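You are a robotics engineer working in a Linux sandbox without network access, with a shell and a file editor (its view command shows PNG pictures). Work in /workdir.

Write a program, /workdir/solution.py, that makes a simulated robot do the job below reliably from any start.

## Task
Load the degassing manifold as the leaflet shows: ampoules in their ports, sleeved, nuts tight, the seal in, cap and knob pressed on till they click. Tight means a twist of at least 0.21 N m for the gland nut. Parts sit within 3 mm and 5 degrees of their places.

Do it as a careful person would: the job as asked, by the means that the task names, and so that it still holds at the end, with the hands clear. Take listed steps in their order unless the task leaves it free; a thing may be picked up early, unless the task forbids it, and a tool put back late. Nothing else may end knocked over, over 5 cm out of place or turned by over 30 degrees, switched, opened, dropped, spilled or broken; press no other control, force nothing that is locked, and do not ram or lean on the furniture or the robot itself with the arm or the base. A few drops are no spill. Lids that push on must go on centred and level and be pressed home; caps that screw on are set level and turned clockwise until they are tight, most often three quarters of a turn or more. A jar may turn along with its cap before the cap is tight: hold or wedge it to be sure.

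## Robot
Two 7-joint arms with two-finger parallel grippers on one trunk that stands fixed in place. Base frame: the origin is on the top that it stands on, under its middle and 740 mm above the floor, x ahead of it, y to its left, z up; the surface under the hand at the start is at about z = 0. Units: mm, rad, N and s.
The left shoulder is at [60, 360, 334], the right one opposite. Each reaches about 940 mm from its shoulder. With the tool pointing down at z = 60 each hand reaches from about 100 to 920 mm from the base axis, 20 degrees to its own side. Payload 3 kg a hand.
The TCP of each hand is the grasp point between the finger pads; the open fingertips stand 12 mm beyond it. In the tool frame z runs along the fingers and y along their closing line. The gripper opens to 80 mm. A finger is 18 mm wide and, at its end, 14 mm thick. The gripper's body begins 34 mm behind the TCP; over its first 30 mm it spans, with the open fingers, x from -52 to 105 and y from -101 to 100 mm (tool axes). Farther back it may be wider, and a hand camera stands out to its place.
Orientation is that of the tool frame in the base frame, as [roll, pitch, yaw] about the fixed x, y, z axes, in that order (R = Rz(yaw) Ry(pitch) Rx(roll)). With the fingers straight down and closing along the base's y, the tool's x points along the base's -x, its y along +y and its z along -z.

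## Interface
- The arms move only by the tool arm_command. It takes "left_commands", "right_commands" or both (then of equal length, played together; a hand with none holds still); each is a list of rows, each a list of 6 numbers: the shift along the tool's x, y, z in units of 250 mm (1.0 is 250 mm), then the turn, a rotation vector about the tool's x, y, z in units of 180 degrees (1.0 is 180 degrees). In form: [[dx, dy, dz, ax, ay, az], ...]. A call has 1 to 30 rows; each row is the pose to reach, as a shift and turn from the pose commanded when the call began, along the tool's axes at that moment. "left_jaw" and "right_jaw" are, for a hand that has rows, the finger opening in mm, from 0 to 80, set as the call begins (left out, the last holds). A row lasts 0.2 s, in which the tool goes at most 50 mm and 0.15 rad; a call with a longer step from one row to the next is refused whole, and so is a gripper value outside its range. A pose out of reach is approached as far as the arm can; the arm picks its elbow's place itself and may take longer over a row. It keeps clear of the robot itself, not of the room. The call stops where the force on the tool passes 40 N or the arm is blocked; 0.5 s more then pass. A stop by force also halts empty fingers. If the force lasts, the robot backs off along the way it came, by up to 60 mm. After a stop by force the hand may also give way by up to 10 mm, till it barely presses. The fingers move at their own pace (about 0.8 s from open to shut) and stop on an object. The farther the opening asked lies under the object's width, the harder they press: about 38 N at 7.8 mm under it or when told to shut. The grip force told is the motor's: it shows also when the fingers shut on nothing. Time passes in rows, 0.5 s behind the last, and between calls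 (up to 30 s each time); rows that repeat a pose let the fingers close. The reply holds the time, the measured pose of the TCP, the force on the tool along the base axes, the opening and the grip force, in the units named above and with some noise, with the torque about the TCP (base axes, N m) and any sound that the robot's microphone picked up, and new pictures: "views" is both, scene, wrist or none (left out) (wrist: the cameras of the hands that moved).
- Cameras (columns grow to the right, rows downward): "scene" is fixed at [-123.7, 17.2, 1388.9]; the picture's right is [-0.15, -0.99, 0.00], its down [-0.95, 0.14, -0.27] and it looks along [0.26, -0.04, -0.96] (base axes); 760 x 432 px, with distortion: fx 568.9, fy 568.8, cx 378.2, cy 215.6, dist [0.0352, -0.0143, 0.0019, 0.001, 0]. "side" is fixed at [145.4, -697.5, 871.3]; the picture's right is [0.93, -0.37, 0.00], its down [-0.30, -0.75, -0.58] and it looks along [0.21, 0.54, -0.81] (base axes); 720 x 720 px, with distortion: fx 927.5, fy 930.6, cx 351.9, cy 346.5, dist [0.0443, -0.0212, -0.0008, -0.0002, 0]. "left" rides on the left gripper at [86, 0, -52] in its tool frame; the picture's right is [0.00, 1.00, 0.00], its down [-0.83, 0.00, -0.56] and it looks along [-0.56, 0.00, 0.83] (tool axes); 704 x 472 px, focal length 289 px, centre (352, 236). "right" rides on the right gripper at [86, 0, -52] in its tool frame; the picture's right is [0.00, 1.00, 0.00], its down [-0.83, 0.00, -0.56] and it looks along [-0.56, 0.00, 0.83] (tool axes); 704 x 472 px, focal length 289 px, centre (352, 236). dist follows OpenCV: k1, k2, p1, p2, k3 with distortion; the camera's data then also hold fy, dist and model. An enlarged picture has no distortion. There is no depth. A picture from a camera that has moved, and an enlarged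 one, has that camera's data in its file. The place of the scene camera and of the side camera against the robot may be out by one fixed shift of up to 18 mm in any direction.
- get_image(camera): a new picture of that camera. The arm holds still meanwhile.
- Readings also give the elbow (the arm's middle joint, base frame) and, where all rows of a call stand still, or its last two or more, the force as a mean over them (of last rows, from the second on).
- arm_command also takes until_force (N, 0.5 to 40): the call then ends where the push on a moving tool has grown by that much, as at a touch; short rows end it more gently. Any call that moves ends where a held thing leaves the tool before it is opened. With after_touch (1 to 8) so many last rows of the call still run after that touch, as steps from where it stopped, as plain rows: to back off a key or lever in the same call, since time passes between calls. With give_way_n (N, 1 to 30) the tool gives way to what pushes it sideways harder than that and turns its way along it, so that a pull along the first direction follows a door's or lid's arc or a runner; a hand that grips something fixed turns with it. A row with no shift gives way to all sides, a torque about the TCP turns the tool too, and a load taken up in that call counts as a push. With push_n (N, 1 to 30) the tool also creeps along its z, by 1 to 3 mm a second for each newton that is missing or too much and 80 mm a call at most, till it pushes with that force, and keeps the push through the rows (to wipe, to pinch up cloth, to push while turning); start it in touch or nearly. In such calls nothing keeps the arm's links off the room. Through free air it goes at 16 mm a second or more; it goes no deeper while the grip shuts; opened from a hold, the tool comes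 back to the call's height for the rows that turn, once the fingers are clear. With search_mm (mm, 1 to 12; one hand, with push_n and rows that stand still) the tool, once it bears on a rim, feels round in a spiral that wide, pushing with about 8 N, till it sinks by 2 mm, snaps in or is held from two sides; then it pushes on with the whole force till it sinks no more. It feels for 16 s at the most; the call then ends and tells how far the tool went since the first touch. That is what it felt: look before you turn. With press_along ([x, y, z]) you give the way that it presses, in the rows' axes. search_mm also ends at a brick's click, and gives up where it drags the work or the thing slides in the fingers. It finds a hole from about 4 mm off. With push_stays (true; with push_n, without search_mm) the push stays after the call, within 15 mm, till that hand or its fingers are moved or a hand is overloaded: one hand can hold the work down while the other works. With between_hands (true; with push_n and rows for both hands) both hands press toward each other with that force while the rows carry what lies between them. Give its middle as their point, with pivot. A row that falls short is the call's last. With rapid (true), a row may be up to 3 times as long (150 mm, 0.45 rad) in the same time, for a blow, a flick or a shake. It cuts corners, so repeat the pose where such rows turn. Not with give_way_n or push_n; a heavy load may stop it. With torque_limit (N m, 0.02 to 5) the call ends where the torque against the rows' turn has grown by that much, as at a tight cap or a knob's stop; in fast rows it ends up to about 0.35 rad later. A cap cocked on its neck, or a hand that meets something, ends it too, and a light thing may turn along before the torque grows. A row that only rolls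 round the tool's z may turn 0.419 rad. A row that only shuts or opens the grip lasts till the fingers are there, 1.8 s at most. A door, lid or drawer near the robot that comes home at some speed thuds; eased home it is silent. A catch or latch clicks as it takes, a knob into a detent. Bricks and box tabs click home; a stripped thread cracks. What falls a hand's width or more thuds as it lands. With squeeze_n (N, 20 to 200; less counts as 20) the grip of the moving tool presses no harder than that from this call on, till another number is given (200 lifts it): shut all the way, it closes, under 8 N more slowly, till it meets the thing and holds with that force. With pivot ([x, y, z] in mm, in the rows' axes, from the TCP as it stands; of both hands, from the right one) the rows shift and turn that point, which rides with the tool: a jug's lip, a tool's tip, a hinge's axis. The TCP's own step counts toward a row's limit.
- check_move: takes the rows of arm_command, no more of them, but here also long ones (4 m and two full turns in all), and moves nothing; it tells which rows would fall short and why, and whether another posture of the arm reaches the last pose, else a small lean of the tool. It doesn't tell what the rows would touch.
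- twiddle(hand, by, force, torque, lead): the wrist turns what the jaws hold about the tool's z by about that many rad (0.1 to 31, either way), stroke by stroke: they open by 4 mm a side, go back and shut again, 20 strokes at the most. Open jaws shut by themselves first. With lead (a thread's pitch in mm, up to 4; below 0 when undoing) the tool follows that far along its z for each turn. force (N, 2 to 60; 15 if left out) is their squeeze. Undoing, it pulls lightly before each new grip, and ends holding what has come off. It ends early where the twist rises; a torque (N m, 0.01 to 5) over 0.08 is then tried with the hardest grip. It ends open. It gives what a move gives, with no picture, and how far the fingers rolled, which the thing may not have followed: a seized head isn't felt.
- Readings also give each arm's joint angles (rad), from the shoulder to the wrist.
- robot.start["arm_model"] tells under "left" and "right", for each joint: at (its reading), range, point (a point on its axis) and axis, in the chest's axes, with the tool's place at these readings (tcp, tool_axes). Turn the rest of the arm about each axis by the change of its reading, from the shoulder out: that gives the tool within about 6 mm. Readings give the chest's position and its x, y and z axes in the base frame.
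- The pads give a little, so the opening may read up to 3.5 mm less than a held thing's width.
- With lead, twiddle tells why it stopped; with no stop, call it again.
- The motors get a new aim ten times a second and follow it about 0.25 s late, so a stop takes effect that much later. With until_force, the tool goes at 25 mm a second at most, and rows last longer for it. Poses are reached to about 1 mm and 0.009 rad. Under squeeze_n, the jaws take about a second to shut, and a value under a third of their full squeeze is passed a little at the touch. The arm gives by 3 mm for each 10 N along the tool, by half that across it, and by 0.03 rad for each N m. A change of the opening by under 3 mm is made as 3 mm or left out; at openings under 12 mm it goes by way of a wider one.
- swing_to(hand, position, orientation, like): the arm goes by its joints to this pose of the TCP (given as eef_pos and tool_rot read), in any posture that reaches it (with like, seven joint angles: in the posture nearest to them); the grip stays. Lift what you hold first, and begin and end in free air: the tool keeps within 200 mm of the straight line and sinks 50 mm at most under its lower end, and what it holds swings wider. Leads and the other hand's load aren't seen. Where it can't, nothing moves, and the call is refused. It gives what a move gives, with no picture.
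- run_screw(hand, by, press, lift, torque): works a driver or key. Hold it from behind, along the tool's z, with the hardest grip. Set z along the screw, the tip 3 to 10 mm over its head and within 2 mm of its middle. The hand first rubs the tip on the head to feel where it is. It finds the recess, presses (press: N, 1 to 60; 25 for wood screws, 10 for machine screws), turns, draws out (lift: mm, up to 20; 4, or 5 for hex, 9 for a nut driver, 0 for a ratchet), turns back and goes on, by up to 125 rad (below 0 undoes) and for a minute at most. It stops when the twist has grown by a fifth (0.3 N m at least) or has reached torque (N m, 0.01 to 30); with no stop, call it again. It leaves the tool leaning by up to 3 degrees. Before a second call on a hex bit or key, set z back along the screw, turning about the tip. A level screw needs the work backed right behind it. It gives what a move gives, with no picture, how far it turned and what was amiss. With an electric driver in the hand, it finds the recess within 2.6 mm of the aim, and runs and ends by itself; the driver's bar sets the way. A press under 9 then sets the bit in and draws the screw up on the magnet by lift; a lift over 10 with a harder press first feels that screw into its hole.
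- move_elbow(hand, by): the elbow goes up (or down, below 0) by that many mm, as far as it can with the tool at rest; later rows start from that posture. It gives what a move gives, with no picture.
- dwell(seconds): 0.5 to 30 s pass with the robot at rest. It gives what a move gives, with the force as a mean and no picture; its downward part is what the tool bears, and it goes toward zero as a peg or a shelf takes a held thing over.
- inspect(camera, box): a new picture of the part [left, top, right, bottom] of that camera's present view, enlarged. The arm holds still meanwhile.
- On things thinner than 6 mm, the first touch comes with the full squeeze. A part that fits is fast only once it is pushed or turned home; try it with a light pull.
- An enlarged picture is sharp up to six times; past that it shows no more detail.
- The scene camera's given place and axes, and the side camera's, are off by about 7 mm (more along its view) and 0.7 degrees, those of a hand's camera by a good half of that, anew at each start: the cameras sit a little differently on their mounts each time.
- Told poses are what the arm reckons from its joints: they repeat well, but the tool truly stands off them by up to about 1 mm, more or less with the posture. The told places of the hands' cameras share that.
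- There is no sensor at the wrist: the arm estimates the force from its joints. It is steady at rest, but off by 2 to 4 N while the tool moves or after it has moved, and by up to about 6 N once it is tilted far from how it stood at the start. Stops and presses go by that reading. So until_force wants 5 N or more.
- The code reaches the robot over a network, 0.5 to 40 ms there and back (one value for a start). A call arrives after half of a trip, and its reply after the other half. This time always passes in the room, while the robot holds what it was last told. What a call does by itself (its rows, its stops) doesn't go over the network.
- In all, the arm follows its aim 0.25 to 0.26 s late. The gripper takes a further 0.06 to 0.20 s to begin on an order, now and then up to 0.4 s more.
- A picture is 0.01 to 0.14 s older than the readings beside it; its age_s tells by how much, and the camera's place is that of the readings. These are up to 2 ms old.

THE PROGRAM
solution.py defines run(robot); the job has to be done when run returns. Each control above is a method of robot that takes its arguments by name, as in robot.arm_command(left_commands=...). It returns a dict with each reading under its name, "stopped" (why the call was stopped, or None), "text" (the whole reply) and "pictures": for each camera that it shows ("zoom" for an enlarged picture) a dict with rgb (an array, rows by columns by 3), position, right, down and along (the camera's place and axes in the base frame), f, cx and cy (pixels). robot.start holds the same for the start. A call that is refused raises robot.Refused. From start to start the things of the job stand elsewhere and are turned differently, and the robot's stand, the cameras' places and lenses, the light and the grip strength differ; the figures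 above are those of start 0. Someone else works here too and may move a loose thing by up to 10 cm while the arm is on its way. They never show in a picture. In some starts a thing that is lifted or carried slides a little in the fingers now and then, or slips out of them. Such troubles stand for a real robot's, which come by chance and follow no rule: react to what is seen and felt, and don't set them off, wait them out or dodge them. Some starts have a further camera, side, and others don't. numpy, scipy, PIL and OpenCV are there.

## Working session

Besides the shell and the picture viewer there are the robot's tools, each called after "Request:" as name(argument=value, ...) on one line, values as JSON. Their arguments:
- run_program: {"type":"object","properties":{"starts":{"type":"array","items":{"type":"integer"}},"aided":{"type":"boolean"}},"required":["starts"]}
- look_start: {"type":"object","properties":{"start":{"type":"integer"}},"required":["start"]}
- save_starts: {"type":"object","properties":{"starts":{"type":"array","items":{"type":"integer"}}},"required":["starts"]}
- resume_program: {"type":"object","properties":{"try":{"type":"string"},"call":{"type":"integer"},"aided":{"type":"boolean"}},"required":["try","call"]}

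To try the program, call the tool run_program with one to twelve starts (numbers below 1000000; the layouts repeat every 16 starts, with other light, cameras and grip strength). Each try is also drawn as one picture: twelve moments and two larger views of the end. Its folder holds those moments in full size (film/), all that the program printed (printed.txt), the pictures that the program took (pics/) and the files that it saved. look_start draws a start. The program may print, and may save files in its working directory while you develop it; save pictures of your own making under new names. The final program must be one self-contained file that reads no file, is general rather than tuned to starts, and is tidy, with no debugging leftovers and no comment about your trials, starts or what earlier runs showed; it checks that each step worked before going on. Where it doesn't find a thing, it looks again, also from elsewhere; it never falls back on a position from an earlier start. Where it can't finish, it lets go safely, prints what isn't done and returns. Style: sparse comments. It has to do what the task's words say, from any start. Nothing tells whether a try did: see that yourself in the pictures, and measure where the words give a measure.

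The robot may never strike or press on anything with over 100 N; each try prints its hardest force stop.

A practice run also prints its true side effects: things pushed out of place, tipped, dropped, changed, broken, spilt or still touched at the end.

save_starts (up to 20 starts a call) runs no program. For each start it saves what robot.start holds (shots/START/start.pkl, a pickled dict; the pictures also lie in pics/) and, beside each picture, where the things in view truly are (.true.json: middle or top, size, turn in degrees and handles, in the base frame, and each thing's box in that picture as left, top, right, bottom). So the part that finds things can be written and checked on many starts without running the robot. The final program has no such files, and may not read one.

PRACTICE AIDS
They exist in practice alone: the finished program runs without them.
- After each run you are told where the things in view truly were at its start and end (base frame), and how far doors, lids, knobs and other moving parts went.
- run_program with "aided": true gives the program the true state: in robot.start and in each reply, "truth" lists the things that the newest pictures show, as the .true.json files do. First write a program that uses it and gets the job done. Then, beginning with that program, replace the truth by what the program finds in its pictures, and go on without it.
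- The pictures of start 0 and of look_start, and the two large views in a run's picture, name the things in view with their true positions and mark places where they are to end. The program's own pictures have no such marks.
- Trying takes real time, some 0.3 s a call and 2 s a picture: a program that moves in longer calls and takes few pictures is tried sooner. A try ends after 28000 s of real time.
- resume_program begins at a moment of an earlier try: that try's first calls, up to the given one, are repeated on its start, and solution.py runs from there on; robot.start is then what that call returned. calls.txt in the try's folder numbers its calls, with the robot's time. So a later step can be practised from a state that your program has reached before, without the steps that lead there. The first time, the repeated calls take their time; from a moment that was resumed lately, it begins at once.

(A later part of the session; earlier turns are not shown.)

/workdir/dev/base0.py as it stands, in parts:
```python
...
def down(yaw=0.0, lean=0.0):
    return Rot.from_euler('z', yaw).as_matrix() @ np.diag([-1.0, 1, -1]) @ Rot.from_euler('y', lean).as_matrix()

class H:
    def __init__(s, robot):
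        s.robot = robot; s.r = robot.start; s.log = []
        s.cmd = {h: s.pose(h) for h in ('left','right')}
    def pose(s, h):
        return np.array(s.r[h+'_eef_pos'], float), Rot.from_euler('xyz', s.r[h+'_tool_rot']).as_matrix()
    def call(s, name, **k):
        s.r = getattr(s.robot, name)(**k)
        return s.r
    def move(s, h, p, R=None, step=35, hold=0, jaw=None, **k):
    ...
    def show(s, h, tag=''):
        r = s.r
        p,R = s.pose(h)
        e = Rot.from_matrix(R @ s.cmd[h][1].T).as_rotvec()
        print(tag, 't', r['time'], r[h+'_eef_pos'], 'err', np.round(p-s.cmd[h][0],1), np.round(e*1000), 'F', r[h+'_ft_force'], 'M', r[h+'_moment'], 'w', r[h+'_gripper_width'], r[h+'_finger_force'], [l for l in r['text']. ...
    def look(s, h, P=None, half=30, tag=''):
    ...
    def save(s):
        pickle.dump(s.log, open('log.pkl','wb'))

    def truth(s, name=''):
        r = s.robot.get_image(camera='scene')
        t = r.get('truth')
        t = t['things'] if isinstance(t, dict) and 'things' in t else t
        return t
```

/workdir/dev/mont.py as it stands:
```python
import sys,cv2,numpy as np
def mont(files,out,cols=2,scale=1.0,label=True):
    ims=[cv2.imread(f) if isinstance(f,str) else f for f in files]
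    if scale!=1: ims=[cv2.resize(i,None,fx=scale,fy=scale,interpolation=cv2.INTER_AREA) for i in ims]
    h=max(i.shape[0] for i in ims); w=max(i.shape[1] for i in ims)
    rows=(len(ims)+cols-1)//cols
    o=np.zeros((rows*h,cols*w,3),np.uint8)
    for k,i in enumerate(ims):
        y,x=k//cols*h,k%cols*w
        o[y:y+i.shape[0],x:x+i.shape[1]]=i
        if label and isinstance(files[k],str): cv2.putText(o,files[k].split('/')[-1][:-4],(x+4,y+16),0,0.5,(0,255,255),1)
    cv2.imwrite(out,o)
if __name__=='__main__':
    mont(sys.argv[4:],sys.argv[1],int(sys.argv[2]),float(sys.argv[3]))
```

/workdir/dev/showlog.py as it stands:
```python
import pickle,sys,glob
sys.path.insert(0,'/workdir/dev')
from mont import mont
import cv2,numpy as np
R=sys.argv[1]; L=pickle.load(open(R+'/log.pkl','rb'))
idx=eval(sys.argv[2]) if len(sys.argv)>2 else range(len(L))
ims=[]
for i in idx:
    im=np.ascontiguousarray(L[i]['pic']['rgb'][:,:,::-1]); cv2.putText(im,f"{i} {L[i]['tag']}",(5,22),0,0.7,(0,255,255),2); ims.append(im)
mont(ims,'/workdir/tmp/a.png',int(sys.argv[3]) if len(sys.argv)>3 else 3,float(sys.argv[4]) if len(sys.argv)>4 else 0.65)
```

View /workdir/tmp/a.png

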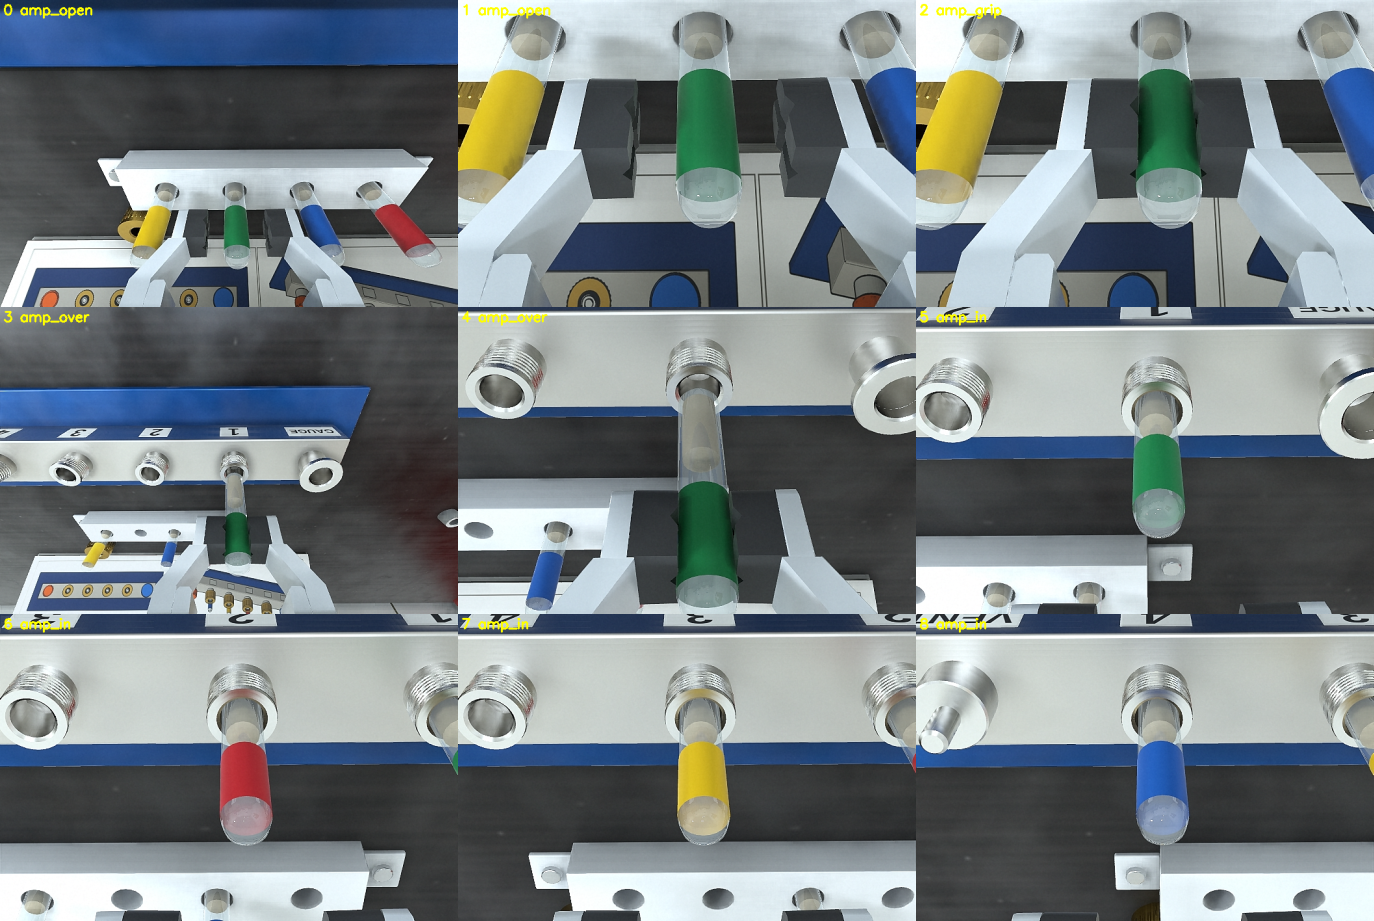

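```bash
cd /workdir; python3 - <<'E'
s=open('dev/base0.py').read()
s=s.replace("class H:","OUT=open('out.txt','w')\ndef log(*a): print(*a,file=OUT,flush=True)\nclass H:").replace("print(tag,","log(tag,")
s+='''
    def tr(s, tag, names):
        log('TRUTH', tag, [(t['name'].split()[-1], t['centre'], t['yaw'], t['tilt'], t['foot_top_z']) for t in s.truth() if any(n in t['name'] for n in names) and t['centre'][2]>20])
'''
open('dev/base0.py','w').write(s)
E
cat dev/base0.py > solution.py; cat >> solution.py <<'E'
def run(robot):
    b = H(robot)
    h='left'
    def at(p,yaw=0,lean=0,tag='',**k):
        b.move(h,p,down(yaw,lean),**k); b.show(h,tag+str(p))
    at([336,-93,170])
    for i,(P,yp,yaw) in enumerate([((449,374),93,0),((205,-4),31,0.6)]):
        yaw=-yaw
        at([*P,170],yaw,jaw=40)
        at([*P,14],yaw,step=25,hold=2)
        at([*P,14],yaw,jaw=0,squeeze_n=20,hold=6,tag='grip')
        if i==0: b.look(h,[*P,8],20,tag='sl_grip')
        at([*P,170],yaw,step=25)
        at([336,yp,170])
        at([336,yp,122],hold=2)
        if i==0: b.look(h,tag='sl_over')
        for z in (115,110,105,95,85,76,72,70,68,66,64):
            at([336+1.5*i,yp,z],step=5,hold=1,tag='ins')
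            if abs(b.r['left_ft_force'][2])>7: break
        p=b.cmd[h][0]
        at(p,jaw=32,hold=4,tag='open')
        at([336,yp,150],step=20,hold=1)
        b.look(h,[336,yp,75],40,tag='sl_in')
        at([336,yp,170])
    b.tr('sl',['sleeve','amp'])
    at([400,400,450])
    b.move(h,[400,450,450],down(1.3,-0.7)); b.look(h,tag='room left')
    b.move(h,[400,450,450],down())
    h='right'
    b.move(h,[400,-450,450],down(-1.3,-0.7)); b.look(h,tag='room right')
    b.move(h,[400,-450,450],down())
    for i,(P,yp,yaw) in enumerate([((421,-278),93,0),((496,-90),31,1.57*0)]):
        at([*P,170],yaw,jaw=46)
        at([*P,22],yaw,step=25,hold=2)
        at([*P,22],yaw,jaw=0,squeeze_n=30,hold=6,tag='grip')
        if i==0: b.look(h,[*P,12],25,tag='nut_grip')
        at([*P,170],yaw,step=25)
        at([336,yp,170])
        at([336,yp,130],hold=2)
        if i==0: b.look(h,tag='nut_over')
        for z in (120,110,100,90,85,80,76,74,72,70,68,66,64):
            at([336+1.0*i,yp,z],step=5,hold=1,tag='ins')
            if abs(b.r['right_ft_force'][2])>7: break
        b.tr('nut set',['nut'])
        b.look(h,[336,yp,60],30,tag='nut_set')
        for k in range(3):
            b.call('twiddle',hand=h,by=6,force=20,torque=0.3,lead=1.5); b.cmd[h]=b.pose(h); b.show(h,'twiddle')
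            b.tr('nut tw',['nut'])
        p=b.cmd[h][0]
        b.move(h,p,jaw=44,hold=3)
        b.move(h,[p[0],p[1],150],step=20,hold=1)
        at([336,yp,150],hold=2)
        b.look(h,[336,yp,75],40,tag='nut_in')
        at([336,yp,170])
    b.save()
E
```

```text
(no output)
```

Request:
resume_program(try="runs/007_start4", call=66, aided=true)

```text
start 4: the program ran to its end; ended at 398 s after 113 calls; force stops 0; side effects: none; picture: runs/008_start4/film.png
truly, at the start (base frame, mm): green banded ampoule middle [456.0, -21.0, 32.0], turned -90.0 degrees; seal sleeve middle [205.0, -4.0, 6.0], turned -144.0 degrees; red banded ampoule middle [456.0, 63.0, 32.0], turned -90.0 degrees; seal sleeve middle [449.0, 374.0, 6.0], turned -94.0 degrees; yellow banded ampoule middle [456.0, -63.0, 32.0], turned -90.0 degrees; seal sleeve middle [370.0, 381.0, 6.0], turned -37.0 degrees; blue banded ampoule middle [456.0, 21.0, 32.0], turned -90.0 degrees; seal sleeve middle [256.0, 311.0, 6.0], turned 21.0 degrees; port seal middle [289.0, 387.0, 6.0], turned 9.0 degrees; gland nut middle [421.0, -278.0, 12.0], turned 176.0 degrees; gland nut middle [496.0, -90.0, 12.0], turned 94.0 degrees; gland nut middle [284.0, -298.0, 12.0], turned -179.0 degrees; gland nut middle [303.0, -429.0, 12.0], turned -165.0 degrees; port cap middle [150.0, 85.0, 10.0], turned 163.0 degrees; vent knob middle [213.0, -303.0, 9.0], turned 145.0 degrees; manifold leaflet middle [630.0, 0.0, 133.0], turned -90.0 degrees
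truly, at the end (base frame, mm): green banded ampoule middle [336.0, 93.0, 70.0], turned -90.0 degrees; seal sleeve middle [336.0, 31.0, 60.0], turned -109.0 degrees; red banded ampoule middle [336.0, 31.0, 70.0], turned -91.0 degrees; seal sleeve middle [336.0, 93.0, 60.0], turned -94.0 degrees; yellow banded ampoule middle [336.0, -31.0, 70.0], turned -90.0 degrees; seal sleeve middle [370.0, 381.0, 6.0], turned -37.0 degrees; blue banded ampoule middle [336.0, -92.0, 70.0], turned -90.0 degrees; seal sleeve middle [256.0, 311.0, 6.0], turned 21.0 degrees; port seal middle [289.0, 387.0, 6.0], turned 9.0 degrees; gland nut middle [336.0, 93.0, 59.0], turned -132.0 degrees; gland nut middle [336.0, 31.0, 59.0], turned 156.0 degrees; gland nut middle [284.0, -298.0, 12.0], turned -179.0 degrees; gland nut middle [303.0, -429.0, 12.0], turned -165.0 degrees; port cap middle [150.0, 85.0, 10.0], turned 163.0 degrees; vent knob middle [213.0, -303.0, 9.0], turned 145.0 degrees; degassing manifold block middle [336.0, 0.0, 33.0], turned -90.0 degrees
```

```bash
cd /workdir; R=$(ls -d runs/* | tail -1); echo $R; grep -E "^(grip|ins|open|TRUTH|twid)" $R/out.txt | sed -e 's/err.*F \[/F [/' | cut -c1-520; python3 dev/showlog.py $R
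```

```text
runs/008_start4
grip[449, 374, 14] t 100.4 [448.5, 373.7, 14.5] F [0.2, -1.1, 0.4] M [0.11, 0.06, 0.03] w 20.4 18.9 
ins[336.0, 93, 115] t 107.2 [335.8, 93.0, 115.2] F [1.1, -1.0, -0.8] M [0.11, 0.14, 0.0] w 20.4 17.9 
ins[336.0, 93, 110] t 108.2 [335.6, 92.9, 109.8] F [0.2, -1.4, 0.8] M [0.1, 0.01, 0.01] w 20.4 18.7 
ins[336.0, 93, 105] t 109.1 [335.4, 92.9, 105.2] F [2.2, -0.8, 0.7] M [0.03, 0.28, 0.01] w 20.4 18.2 
ins[336.0, 93, 95] t 110.2 [336.2, 93.3, 95.3] F [0.5, -1.2, -0.6] M [0.02, 0.15, -0.01] w 20.4 18.6 
ins[336.0, 93, 85] t 111.3 [335.7, 93.1, 84.8] F [-0.3, 0.0, 1.1] M [-0.1, 0.23, 0.06] w 20.4 18.6 
ins[336.0, 93, 76] t 112.4 [335.8, 93.0, 75.6] F [0.7, -0.4, -2.1] M [0.05, 0.21, 0.21] w 20.4 18.3 
ins[336.0, 93, 72] t 113.3 [335.5, 93.2, 71.7] F [0.5, -1.6, -0.5] M [0.12, 0.05, 0.16] w 20.4 18.7 
ins[336.0, 93, 70] t 114.2 [335.8, 93.0, 70.1] F [0.4, -0.5, 0.1] M [0.06, -0.02, 0.09] w 20.4 18.2 
ins[336.0, 93, 68] t 115.2 [335.7, 93.2, 68.3] F [1.8, -0.3, 0.6] M [-0.06, 0.11, -0.03] w 20.4 18.3 
ins[336.0, 93, 66] t 116.1 [335.8, 93.1, 68.3] F [0.5, 1.3, 6.4] M [-0.03, 0.12, -0.04] w 20.4 18.2 
ins[336.0, 93, 64] t 117.0 [335.8, 93.1, 68.3] F [-1.0, 2.7, 12.5] M [-0.02, 0.13, -0.04] w 20.4 18.7 
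open[336.  93.  64.] t 119.2 [335.7, 93.2, 68.3] F [0.5, -0.1, -0.9] M [-0.01, 0.02, 0.0] w 32.4 0.0 
grip[205, -4, 14] t 128.4 [205.1, -4.3, 13.3] F [-0.3, -1.6, -0.9] M [0.13, 0.22, -0.29] w 19.6 17.6 
ins[337.5, 31, 115] t 134.3 [337.6, 30.7, 114.8] F [2.3, 0.8, -0.4] M [-0.13, 0.31, 0.08] w 19.6 17.7 
ins[337.5, 31, 110] t 135.2 [337.1, 31.5, 110.1] F [0.6, -2.6, 0.2] M [0.25, 0.11, 0.09] w 19.6 17.1 
ins[337.5, 31, 105] t 136.1 [337.6, 30.8, 105.0] F [1.0, -1.2, -1.0] M [0.0, 0.05, 0.08] w 19.6 17.4 
ins[337.5, 31, 95] t 137.3 [337.6, 30.7, 95.0] F [0.8, -1.6, 0.5] M [0.0, 0.08, 0.16] w 19.6 16.9 
ins[337.5, 31, 85] t 138.4 [338.0, 30.8, 85.0] F [0.7, -0.9, -2.1] M [0.14, 0.12, 0.07] w 19.6 17.2 
ins[337.5, 31, 76] t 139.5 [337.5, 30.7, 76.0] F [1.7, -1.4, -0.9] M [0.04, 0.17, 0.02] w 19.6 17.0 
ins[337.5, 31, 72] t 140.4 [337.6, 31.2, 71.5] F [1.8, -0.9, -0.8] M [-0.06, 0.25, -0.13] w 19.6 17.6 
ins[337.5, 31, 70] t 141.3 [337.6, 31.2, 70.1] F [2.1, -0.6, -1.0] M [-0.08, 0.28, -0.07] w 19.6 17.2 
ins[337.5, 31, 68] t 142.2 [337.6, 30.9, 67.9] F [0.1, -2.1, -0.4] M [0.1, 0.09, -0.07] w 19.6 16.9 
ins[337.5, 31, 66] t 143.2 [337.7, 30.7, 67.7] F [-1.6, -1.5, 4.5] M [0.17, 0.01, -0.04] w 19.6 17.2 
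ins[337.5, 31, 64] t 144.1 [337.7, 30.7, 67.7] F [-2.5, -1.1, 10.1] M [0.18, 0.01, -0.02] w 19.6 17.4 
open[337.5  31.   64. ] t 146.9 [337.7, 30.7, 67.7] F [1.5, 0.4, -0.4] M [-0.13, 0.14, -0.11] w 31.6 0.0 
TRUTH sl [('ampoule', [336.0, 93.0, 70.0], -90.0, 0, [38.0, 102.0]), ('sleeve', [337.0, 31.0, 60.0], -109.0, 0, [54.0, 66.0]), ('ampoule', [337.0, 31.0, 70.0], -91.0, 0, [38.0, 102.0]), ('sleeve', [336.0, 93.0, 60.0], -94.0, 0, [54.0, 66.0]), ('ampoule', [336.0, -31.0, 70.0], -90.0, 0, [38.0, 102.0]), ('ampoule', [336.0, -93.0, 70.0], -90.0, 0, [38.0, 102.0])]
grip[421, -278, 22] t 171.2 [420.9, -278.3, 21.8] F [0.0, -0.4, 1.4] M [-0.17, -0.23, -0.09] w 29.6 28.0 
ins[336.0, 93, 120] t 178.1 [336.1, 92.6, 119.4] F [0.4, -1.4, 1.4] M [-0.17, -0.17, -0.12] w 29.6 27.9 
ins[336.0, 93, 110] t 179.2 [336.2, 92.7, 109.4] F [0.1, -0.2, 2.3] M [-0.09, -0.14, 0.11] w 29.6 28.1 
ins[336.0, 93, 100] t 180.3 [336.3, 92.6, 99.7] F [1.8, -2.2, 2.6] M [0.19, -0.01, 0.01] w 29.6 27.6 
ins[336.0, 93, 90] t 181.4 [336.3, 92.9, 90.1] F [0.9, -1.3, 0.6] M [0.16, 0.06, -0.14] w 29.6 27.6 
ins[336.0, 93, 85] t 182.3 [336.2, 92.5, 85.1] F [0.5, -1.5, 0.6] M [0.18, 0.03, -0.06] w 29.6 27.8 
ins[336.0, 93, 80] t 183.2 [336.6, 92.8, 80.0] F [1.4, -1.2, 1.7] M [0.16, 0.11, -0.05] w 29.6 27.8 
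ins[336.0, 93, 76] t 184.2 [336.2, 92.8, 75.6] F [-0.6, -0.1, 1.2] M [-0.08, -0.08, -0.15] w 29.6 27.5 
ins[336.0, 93, 74] t 185.1 [336.1, 92.9, 73.8] F [0.8, 0.0, 0.4] M [-0.1, 0.03, -0.08] w 29.2 26.5 
ins[336.0, 93, 72] t 186.0 [336.1, 92.9, 73.8] F [-0.5, -2.6, 6.6] M [-0.13, 0.02, -0.11] w 29.2 26.8 
ins[336.0, 93, 70] t 186.9 [336.3, 92.9, 73.7] F [-0.6, -4.4, 11.5] M [-0.17, 0.09, -0.11] w 29.2 25.8 
TRUTH nut set [('nut', [336.0, 93.0, 63.0], 179.0, 0, [51.0, 74.0])]
twiddle t 216.2 [335.4, 92.9, 72.1] F [0.0, 0.3, 2.1] M [-0.23, -0.1, 0.06] w 45.2 0.1 ['fingers rolled: 6.004', 'strokes: 3']
TRUTH nut tw [('nut', [336.0, 93.0, 62.0], -164.0, 0, [50.0, 73.0])]
twiddle t 245.7 [335.4, 92.8, 70.4] F [0.2, -0.3, 1.1] M [-0.27, -0.01, -0.08] w 45.2 0.0 ['fingers rolled: 6.004', 'strokes: 4']
TRUTH nut tw [('nut', [336.0, 93.0, 60.0], -148.0, 0, [49.0, 72.0])]
twiddle t 275.1 [335.9, 93.1, 68.5] F [0.1, -0.6, 1.1] M [-0.01, -0.09, 0.09] w 45.2 0.0 ['fingers rolled: 6.004', 'strokes: 4']
TRUTH nut tw [('nut', [336.0, 93.0, 59.0], -132.0, 0, [47.0, 70.0])]
grip[496, -90, 22] t 287.9 [496.6, -89.2, 21.7] F [1.2, -1.4, 2.5] M [0.02, -0.13, -0.21] w 30.4 27.6 
ins[337.0, 31, 120] t 293.9 [337.1, 31.4, 120.2] F [0.1, -1.1, 0.8] M [-0.06, 0.03, 0.05] w 30.4 27.6 
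ins[337.0, 31, 110] t 295.1 [337.2, 31.5, 110.3] F [0.9, 0.2, 1.9] M [-0.04, -0.01, 0.05] w 30.4 27.5 
ins[337.0, 31, 100] t 296.2 [337.4, 31.7, 99.9] F [1.0, -2.6, 1.1] M [0.17, -0.08, 0.12] w 30.4 27.5 
ins[337.0, 31, 90] t 297.3 [337.2, 31.4, 90.1] F [0.9, -0.4, 0.8] M [-0.05, -0.21, 0.19] w 30.4 27.7 
ins[337.0, 31, 85] t 298.2 [337.2, 31.5, 85.0] F [1.1, -1.1, 0.5] M [0.01, -0.09, 0.25] w 30.4 27.4 
ins[337.0, 31, 80] t 299.1 [337.2, 31.5, 80.2] F [1.4, -1.3, 2.4] M [0.01, -0.06, 0.16] w 30.4 28.0 
ins[337.0, 31, 76] t 300.0 [337.3, 31.6, 76.4] F [1.0, 0.0, 2.9] M [-0.15, -0.08, 0.08] w 30.4 28.0 
ins[337.0, 31, 74] t 300.9 [336.8, 31.0, 73.5] F [-1.7, -1.4, 0.4] M [-0.26, -0.1, 0.05] w 30.4 27.5 
ins[337.0, 31, 72] t 301.9 [336.8, 31.0, 73.5] F [-4.2, -1.9, 4.9] M [-0.27, -0.08, 0.03] w 30.4 27.6 
ins[337.0, 31, 70] t 302.8 [336.8, 31.0, 73.5] F [-5.4, -3.8, 10.1] M [-0.27, -0.06, 0.01] w 30.4 27.1 
TRUTH nut set [('nut', [336.0, 93.0, 59.0], -132.0, 0, [47.0, 70.0]), ('nut', [336.0, 31.0, 63.0], 96.0, 0, [51.0, 74.0])]
twiddle t 332.2 [335.7, 31.2, 71.6] F [0.8, -0.2, 2.0] M [-0.14, -0.08, -0.08] w 47.2 0.0 ['fingers rolled: 6.004', 'strokes: 4']
TRUTH nut tw [('nut', [336.0, 93.0, 59.0], -132.0, 0, [47.0, 70.0]), ('nut', [336.0, 31.0, 62.0], 117.0, 0, [50.0, 73.0])]
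twiddle t 362.1 [335.4, 30.8, 69.9] F [0.7, -1.3, 1.1] M [-0.01, -0.09, -0.09] w 46.4 0.1 ['fingers rolled: 6.004', 'strokes: 4']
TRUTH nut tw [('nut', [336.0, 93.0, 59.0], -132.0, 0, [47.0, 70.0]), ('nut', [336.0, 31.0, 60.0], 140.0, 0, [49.0, 72.0])]
twiddle t 392.1 [335.6, 30.9, 68.9] F [-0.3, -1.6, 2.6] M [-0.09, -0.15, -0.17] w 45.2 0.0 ['fingers rolled: 6.004', 'strokes: 4']
TRUTH nut tw [('nut', [336.0, 93.0, 59.0], -132.0, 0, [47.0, 70.0]), ('nut', [336.0, 31.0, 59.0], 156.0, 0, [47.0, 70.0])]
```

View /workdir/tmp/a.png

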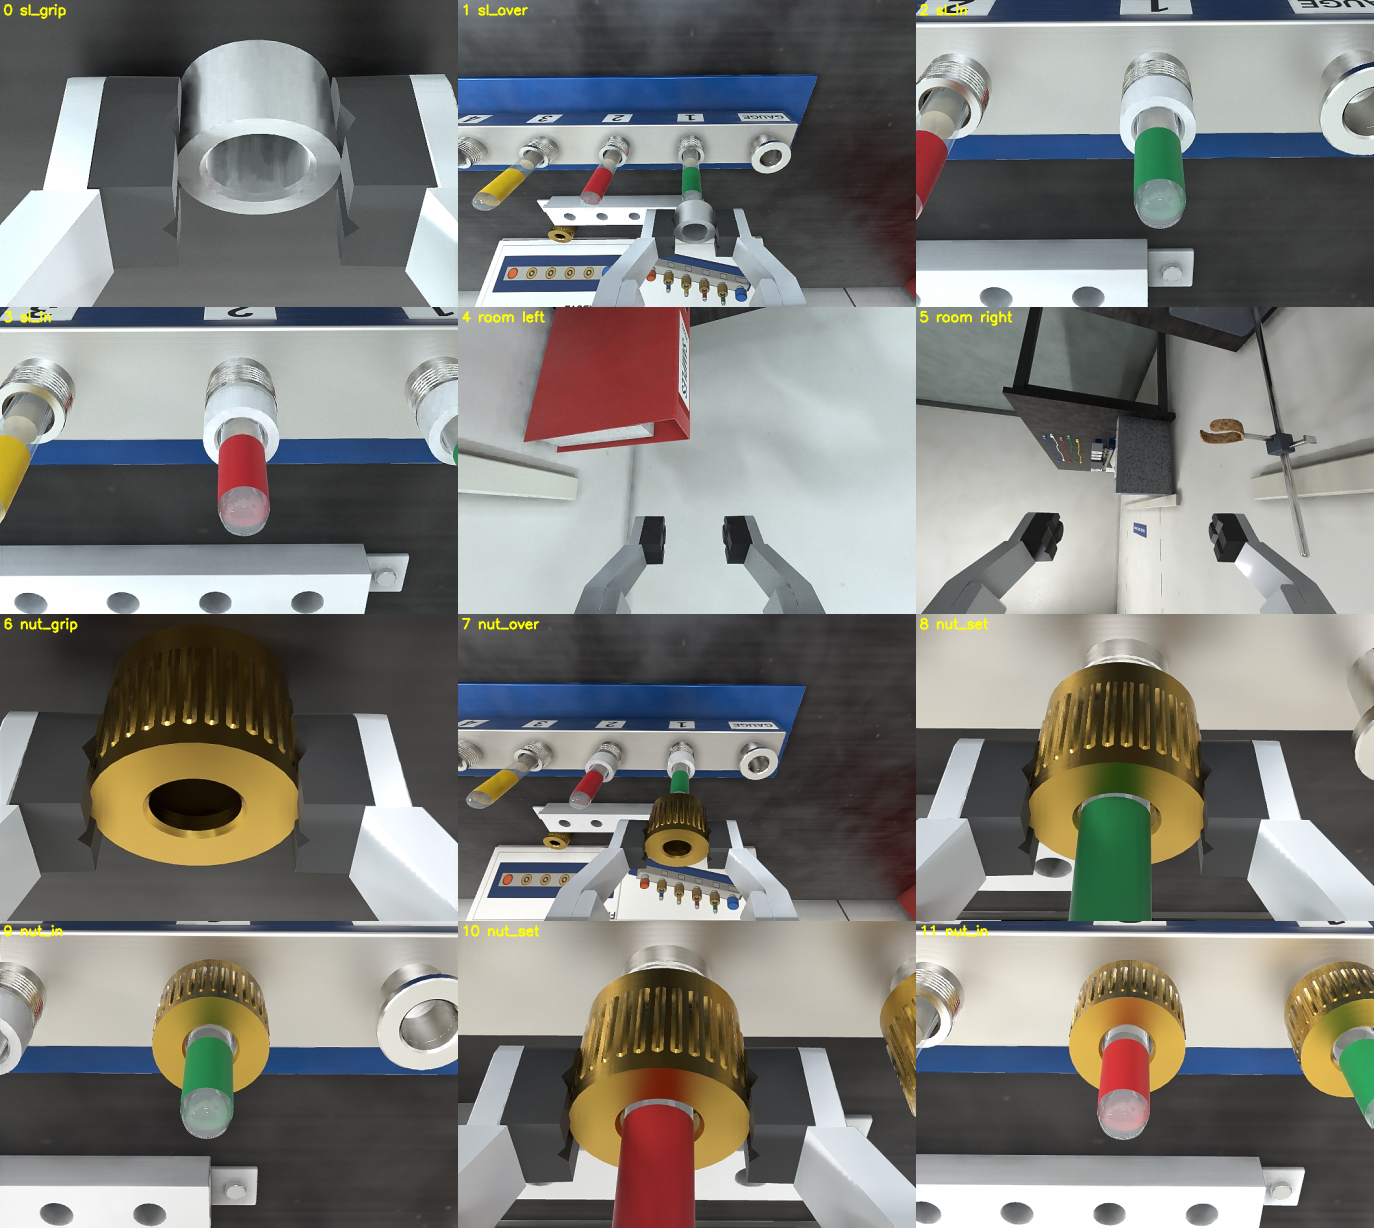

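```bash
cd /workdir; tail -3 runs/008_start4/calls.txt; cat dev/base0.py > solution.py; cat >> solution.py <<'E'
import time
def run(robot):
    b = H(robot)
    h='right'
    def at(p,yaw=0,lean=0,tag='',**k):
        b.move(h,p,down(yaw,lean),**k); b.show(h,tag+str(p))
    at([336,31,170],jaw=44)
    at([336,31,73],step=20,hold=2)
    for k in range(2):
        t=time.time()
        b.call('twiddle',hand=h,by=8,force=20,torque=0.35,lead=1.5); b.cmd[h]=b.pose(h); b.show(h,'twiddle %.0f'%(time.time()-t))
        b.tr('nut tw',['nut'])
    p=b.cmd[h][0]
    b.move(h,[p[0],p[1],150],step=20)
    at([336,93,150],0,jaw=44)
    at([336,93,150],1.0)
    at([336,93,73],1.0,step=20,hold=2)
    at([336,93,73],1.0,jaw=0,squeeze_n=200,hold=6,tag='grip')
    for a in np.arange(0.8,-1.7,-0.15):
        b.move(h,[336,93,73-(1-a)*0.24],down(a),hold=1); b.show(h,'turn %.2f'%a)
        if abs(b.r['right_moment'][2])>0.5: break
    b.tr('nut tw',['nut'])
    b.move(h,b.cmd[h][0],jaw=44,hold=4); b.show(h,'open')
    b.save()
E
```

```text
177 397.4 s arm_command
178 397.4 s inspect
179 398.2 s arm_command
```

Request:
resume_program(try="runs/008_start4", call=179, aided=true)

```text
start 4: the program ran to its end; ended at 507 s after 27 calls; force stops 0; side effects: none; picture: runs/009_start4/film.png
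truly, at the start (base frame, mm): green banded ampoule middle [456.0, -21.0, 32.0], turned -90.0 degrees; seal sleeve middle [205.0, -4.0, 6.0], turned -144.0 degrees; red banded ampoule middle [456.0, 63.0, 32.0], turned -90.0 degrees; seal sleeve middle [449.0, 374.0, 6.0], turned -94.0 degrees; yellow banded ampoule middle [456.0, -63.0, 32.0], turned -90.0 degrees; seal sleeve middle [370.0, 381.0, 6.0], turned -37.0 degrees; blue banded ampoule middle [456.0, 21.0, 32.0], turned -90.0 degrees; seal sleeve middle [256.0, 311.0, 6.0], turned 21.0 degrees; port seal middle [289.0, 387.0, 6.0], turned 9.0 degrees; gland nut middle [421.0, -278.0, 12.0], turned 176.0 degrees; gland nut middle [496.0, -90.0, 12.0], turned 94.0 degrees; gland nut middle [284.0, -298.0, 12.0], turned -179.0 degrees; gland nut middle [303.0, -429.0, 12.0], turned -165.0 degrees; port cap middle [150.0, 85.0, 10.0], turned 163.0 degrees; vent knob middle [213.0, -303.0, 9.0], turned 145.0 degrees; manifold leaflet middle [630.0, 0.0, 133.0], turned -90.0 degrees
truly, at the end (base frame, mm): green banded ampoule middle [336.0, 92.0, 70.0], turned -90.0 degrees; seal sleeve middle [336.0, 31.0, 60.0], turned -110.0 degrees; red banded ampoule middle [336.0, 30.0, 70.0], turned -90.0 degrees; seal sleeve middle [336.0, 92.0, 60.0], turned -95.0 degrees; yellow banded ampoule middle [336.0, -32.0, 70.0], turned -90.0 degrees; seal sleeve middle [370.0, 381.0, 6.0], turned -37.0 degrees; blue banded ampoule middle [336.0, -93.0, 70.0], turned -90.0 degrees; seal sleeve middle [256.0, 311.0, 6.0], turned 21.0 degrees; port seal middle [289.0, 387.0, 6.0], turned 9.0 degrees; gland nut middle [336.0, 93.0, 58.0], turned 155.0 degrees; gland nut middle [336.0, 31.0, 58.0], turned 81.0 degrees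; gland nut middle [284.0, -298.0, 12.0], turned -179.0 degrees; gland nut middle [303.0, -429.0, 12.0], turned -165.0 degrees; port cap middle [150.0, 85.0, 10.0], turned 163.0 degrees; vent knob middle [213.0, -303.0, 9.0], turned 145.0 degrees; degassing manifold block middle [336.0, 0.0, 33.0], turned -90.0 degrees
```

```bash
cd /workdir; R=$(ls -d runs/* | tail -1); echo $R; grep -E "^(grip|turn|open|TRUTH|twid)" $R/out.txt | cut -c1-620
```

```text
runs/009_start4
twiddle 74 t 446.6 [335.5, 30.3, 76.7] err [0. 0. 0.] [0. 0. 0.] F [1.9, -0.8, 1.9] M [-0.09, -0.01, 0.06] w 47.2 0.0 ['fingers rolled: 7.994', 'strokes: 5']
TRUTH nut tw [('nut', [336.0, 93.0, 59.0], -132.0, 0, [47.0, 70.0]), ('nut', [336.0, 31.0, 58.0], 81.0, 0, [47.0, 70.0])]
twiddle 61 t 477.4 [335.8, 30.4, 77.2] err [0. 0. 0.] [0. 0. 0.] F [1.5, -1.3, 2.1] M [-0.16, 0.02, 0.11] w 45.2 0.1 ['fingers rolled: 3.77', 'strokes: 4', 'stopped: the twist at the wrist rose to the torque asked for']
TRUTH nut tw [('nut', [336.0, 93.0, 59.0], -132.0, 0, [47.0, 70.0]), ('nut', [336.0, 31.0, 58.0], 81.0, 0, [47.0, 70.0])]
grip[336, 93, 73] t 488.1 [335.6, 92.9, 72.7] err [-0.4 -0.1 -0.3] [-2.  1.  7.] F [3.0, -2.2, 4.1] M [-0.09, -0.05, 0.0] w 30.0 40.5 
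turn 0.80 t 489.2 [335.6, 92.9, 72.6] err [-0.4 -0.1 -0.4] [-1.  2. -0.] F [-0.1, -0.9, 0.9] M [-0.01, -0.07, -0.07] w 30.0 40.1 
turn 0.65 t 490.3 [335.6, 92.9, 72.6] err [-0.4 -0.1 -0.3] [-0. -0. -0.] F [1.1, -1.6, 3.0] M [0.12, -0.14, 0.02] w 30.0 40.0 
turn 0.50 t 492.1 [335.7, 92.8, 72.5] err [-0.3 -0.2 -0.4] [1. 0. 3.] F [0.0, -0.7, 1.6] M [-0.14, -0.33, 0.03] w 30.0 39.4 
turn 0.35 t 493.3 [335.7, 92.8, 72.5] err [-0.3 -0.2 -0.3] [1. 0. 7.] F [1.0, 0.6, -1.6] M [-0.36, -0.17, 0.01] w 30.0 40.1 
turn 0.20 t 494.4 [335.7, 92.8, 72.5] err [-0.3 -0.2 -0.3] [1. 0. 6.] F [2.2, -1.0, -0.8] M [-0.15, -0.07, 0.05] w 30.0 40.0 
turn 0.05 t 495.5 [335.7, 92.7, 72.4] err [-0.3 -0.3 -0.4] [1. 0. 6.] F [0.9, -0.9, -2.0] M [0.09, -0.22, 0.14] w 30.0 39.9 
turn -0.10 t 496.6 [335.7, 92.7, 72.3] err [-0.3 -0.3 -0.4] [ 1. -0.  5.] F [0.2, 0.3, -0.5] M [-0.07, -0.07, 0.08] w 29.2 40.4 
turn -0.25 t 497.7 [335.6, 92.7, 72.3] err [-0.4 -0.3 -0.4] [ 1. -0. 12.] F [2.3, 0.1, -2.0] M [-0.36, 0.11, 0.39] w 29.2 39.6 
turn -0.40 t 498.8 [335.5, 92.8, 72.3] err [-0.5 -0.2 -0.4] [ 0. -0. 23.] F [1.2, -1.3, 1.0] M [-0.51, 0.11, 0.33] w 29.2 40.3 
turn -0.55 t 499.9 [335.4, 92.8, 72.3] err [-0.6 -0.2 -0.3] [-0.  0. 19.] F [3.4, 0.9, -2.8] M [-0.18, 0.22, 0.46] w 29.6 39.5 
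turn -0.70 t 501.1 [335.4, 92.9, 72.3] err [-0.6 -0.1 -0.3] [ 0. -0. 16.] F [2.7, 0.4, -5.5] M [0.14, -0.26, 0.36] w 30.4 39.5 
turn -0.85 t 502.2 [335.4, 92.9, 72.3] err [-0.6 -0.1 -0.3] [-0.  0. 12.] F [-0.1, -1.3, -3.3] M [0.06, -0.28, 0.23] w 30.0 40.1 
turn -1.00 t 503.3 [335.5, 92.8, 72.3] err [-0.5 -0.2 -0.2] [-0.  0.  3.] F [-0.5, -1.4, -1.3] M [0.07, -0.23, -0.1] w 29.2 40.1 
turn -1.15 t 504.4 [335.4, 92.9, 72.3] err [-0.6 -0.1 -0.2] [-0.  1. 24.] F [2.0, -2.4, -1.2] M [-0.03, 0.04, 0.87] w 29.2 40.4 
TRUTH nut tw [('nut', [336.0, 93.0, 58.0], 155.0, 0, [47.0, 70.0]), ('nut', [336.0, 31.0, 58.0], 81.0, 0, [47.0, 70.0])]
open t 507.3 [335.4, 92.8, 71.1] err [-0.6 -0.2 -1.4] [ 0. -1.  7.] F [0.3, -1.4, 1.6] M [-0.11, -0.04, 0.07] w 44.4 0.2 
```

```bash
cd /workdir; cat dev/base0.py > solution.py; cat >> solution.py <<'E'
import time
def run(robot):
    t0=time.time(); log('start',t0)
    b = H(robot)
    for h in ('left','right'):
        p,R = b.pose(h)
        b.move(h, [p[0],p[1],380], down())
    b.move('right',[400,-450,360],down())
    b.move('left',[400,200,360],down())
    h='left'
    def at(p,yaw=0,lean=0,tag='',**k):
        b.move(h,p,down(yaw,lean),**k); b.show(h,tag+str(p))
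    for n,P,yaw,zg,w,yp,zs in (('seal',(228,68),-0.3,16.5,44,155,(76,74,72,70,68,66,64,62)),('cap',(426,370),0,19,52,155,(84,81,78,76,74,72,70,68,66,64,62,60)),('knob',(397,-420),0,18,46,-155,(86,83,80,78,76,74,72,70,68,66,64,62,60))):
        if n=='knob':
            at([400,350,300]); h='right'
        at([*P,110],yaw,jaw=w,step=45)
        at([*P,zg],yaw,step=35,hold=1)
        at([*P,zg],yaw,jaw=0,squeeze_n=20 if n=='seal' else 200,hold=3,tag='grip')
        b.look(h,[*P,8],24,tag=n)
        at([*P,110],yaw,step=45)
        at([336,yp,110],step=45)
        at([336,yp,zs[0]+5],hold=1)
        b.look(h,[336,yp,66],30,tag=n)
        for z in zs:
            at([336,yp,z],step=5,tag='ins')
            if abs(b.r[h+'_ft_force'][2])>(14 if n=='seal' else 28): break
        b.tr(n,[n])
        b.look(h,[336,yp,62],30,tag=n)
        p=b.pose(h)[0]
        at([336,yp,p[2]],jaw=w,hold=2,tag='open')
        at([336,yp,110],step=30,hold=1)
        b.look(h,[336,yp,62],30,tag=n)
        b.tr(n,[n])
    b.save(); log('end',time.time(),time.time()-t0,b.r['time'])
E
```

```text
(no output)
```

Request:
run_program(starts=[11,27], aided=true)

```text
start 11: the program ran to its end; ended at 62 s after 75 calls; force stops 0; side effects: none; picture: runs/010_start11/film.png
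truly, at the start (base frame, mm): green banded ampoule middle [456.0, -21.0, 32.0], turned -90.0 degrees; seal sleeve middle [149.0, 163.0, 6.0], turned 148.0 degrees; red banded ampoule middle [456.0, 63.0, 32.0], turned -90.0 degrees; seal sleeve middle [250.0, 151.0, 6.0], turned -32.0 degrees; yellow banded ampoule middle [456.0, -63.0, 32.0], turned -90.0 degrees; seal sleeve middle [434.0, 186.0, 6.0], turned 126.0 degrees; blue banded ampoule middle [456.0, 21.0, 32.0], turned -90.0 degrees; seal sleeve middle [290.0, 283.0, 6.0], turned -124.0 degrees; port seal middle [228.0, 68.0, 6.0], turned 76.0 degrees; gland nut middle [322.0, -251.0, 12.0], turned -166.0 degrees; gland nut middle [231.0, -146.0, 12.0], turned -58.0 degrees; gland nut middle [218.0, -228.0, 12.0], turned 111.0 degrees; gland nut middle [425.0, -233.0, 12.0], turned -148.0 degrees; port cap middle [426.0, 370.0, 10.0], turned -168.0 degrees; vent knob middle [397.0, -420.0, 9.0], turned 133.0 degrees; manifold leaflet middle [603.0, -20.0, 133.0], turned -96.0 degrees
truly, at the end (base frame, mm): green banded ampoule middle [456.0, -21.0, 32.0], turned -90.0 degrees; seal sleeve middle [149.0, 163.0, 6.0], turned 148.0 degrees; red banded ampoule middle [456.0, 63.0, 32.0], turned -90.0 degrees; seal sleeve middle [250.0, 151.0, 6.0], turned -32.0 degrees; yellow banded ampoule middle [456.0, -63.0, 32.0], turned -90.0 degrees; seal sleeve middle [434.0, 186.0, 6.0], turned 126.0 degrees; blue banded ampoule middle [456.0, 21.0, 32.0], turned -90.0 degrees; seal sleeve middle [290.0, 283.0, 6.0], turned -124.0 degrees; port seal middle [336.0, 154.0, 60.0], turned 94.0 degrees; gland nut middle [322.0, -251.0, 12.0], turned -166.0 degrees; gland nut middle [231.0, -146.0, 12.0],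 turned -58.0 degrees; gland nut middle [218.0, -228.0, 12.0], turned 111.0 degrees; gland nut middle [425.0, -233.0, 12.0], turned -148.0 degrees; port cap middle [336.0, 155.0, 59.0], turned -168.0 degrees; vent knob middle [336.0, -155.0, 63.0], turned 133.0 degrees; degassing manifold block middle [336.0, 0.0, 33.0], turned -90.0 degrees

start 27: the program ran to its end; ended at 64 s after 79 calls; force stops 1, the hardest at 40 N; side effects: none; picture: runs/010_start27/film.png
truly, at the start (base frame, mm): green banded ampoule middle [456.0, -21.0, 32.0], turned -90.0 degrees; seal sleeve middle [149.0, 163.0, 6.0], turned 148.0 degrees; red banded ampoule middle [456.0, 63.0, 32.0], turned -90.0 degrees; seal sleeve middle [250.0, 151.0, 6.0], turned -32.0 degrees; yellow banded ampoule middle [456.0, -63.0, 32.0], turned -90.0 degrees; seal sleeve middle [434.0, 186.0, 6.0], turned 126.0 degrees; blue banded ampoule middle [456.0, 21.0, 32.0], turned -90.0 degrees; seal sleeve middle [290.0, 283.0, 6.0], turned -124.0 degrees; port seal middle [228.0, 68.0, 6.0], turned 76.0 degrees; gland nut middle [322.0, -251.0, 12.0], turned -166.0 degrees; gland nut middle [231.0, -146.0, 12.0], turned -58.0 degrees; gland nut middle [218.0, -227.0, 12.0], turned 111.0 degrees; gland nut middle [425.0, -233.0, 12.0], turned -148.0 degrees; port cap middle [426.0, 370.0, 10.0], turned -168.0 degrees; vent knob middle [397.0, -420.0, 9.0], turned 133.0 degrees; manifold leaflet middle [603.0, -20.0, 133.0], turned -96.0 degrees
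truly, at the end (base frame, mm): green banded ampoule middle [456.0, -21.0, 32.0], turned -90.0 degrees; seal sleeve middle [149.0, 163.0, 6.0], turned 148.0 degrees; red banded ampoule middle [456.0, 63.0, 32.0], turned -90.0 degrees; seal sleeve middle [250.0, 151.0, 6.0], turned -32.0 degrees; yellow banded ampoule middle [456.0, -63.0, 32.0], turned -90.0 degrees; seal sleeve middle [434.0, 186.0, 6.0], turned 126.0 degrees; blue banded ampoule middle [456.0, 21.0, 32.0], turned -90.0 degrees; seal sleeve middle [290.0, 283.0, 6.0], turned -124.0 degrees; port seal middle [337.0, 155.0, 60.0], turned 94.0 degrees; gland nut middle [322.0, -251.0, 12.0], turned -166.0 degrees; gland nut middle [231.0, -146.0, 12.0], turned -58.0 degrees; gland nut middle [218.0, -227.0, 12.0], turned 111.0 degrees; gland nut middle [425.0, -233.0, 12.0], turned -148.0 degrees; port cap middle [336.0, 155.0, 59.0], turned -168.0 degrees; vent knob middle [336.0, -155.0, 63.0], turned 139.0 degrees; degassing manifold block middle [336.0, 0.0, 33.0], turned -90.0 degrees
```

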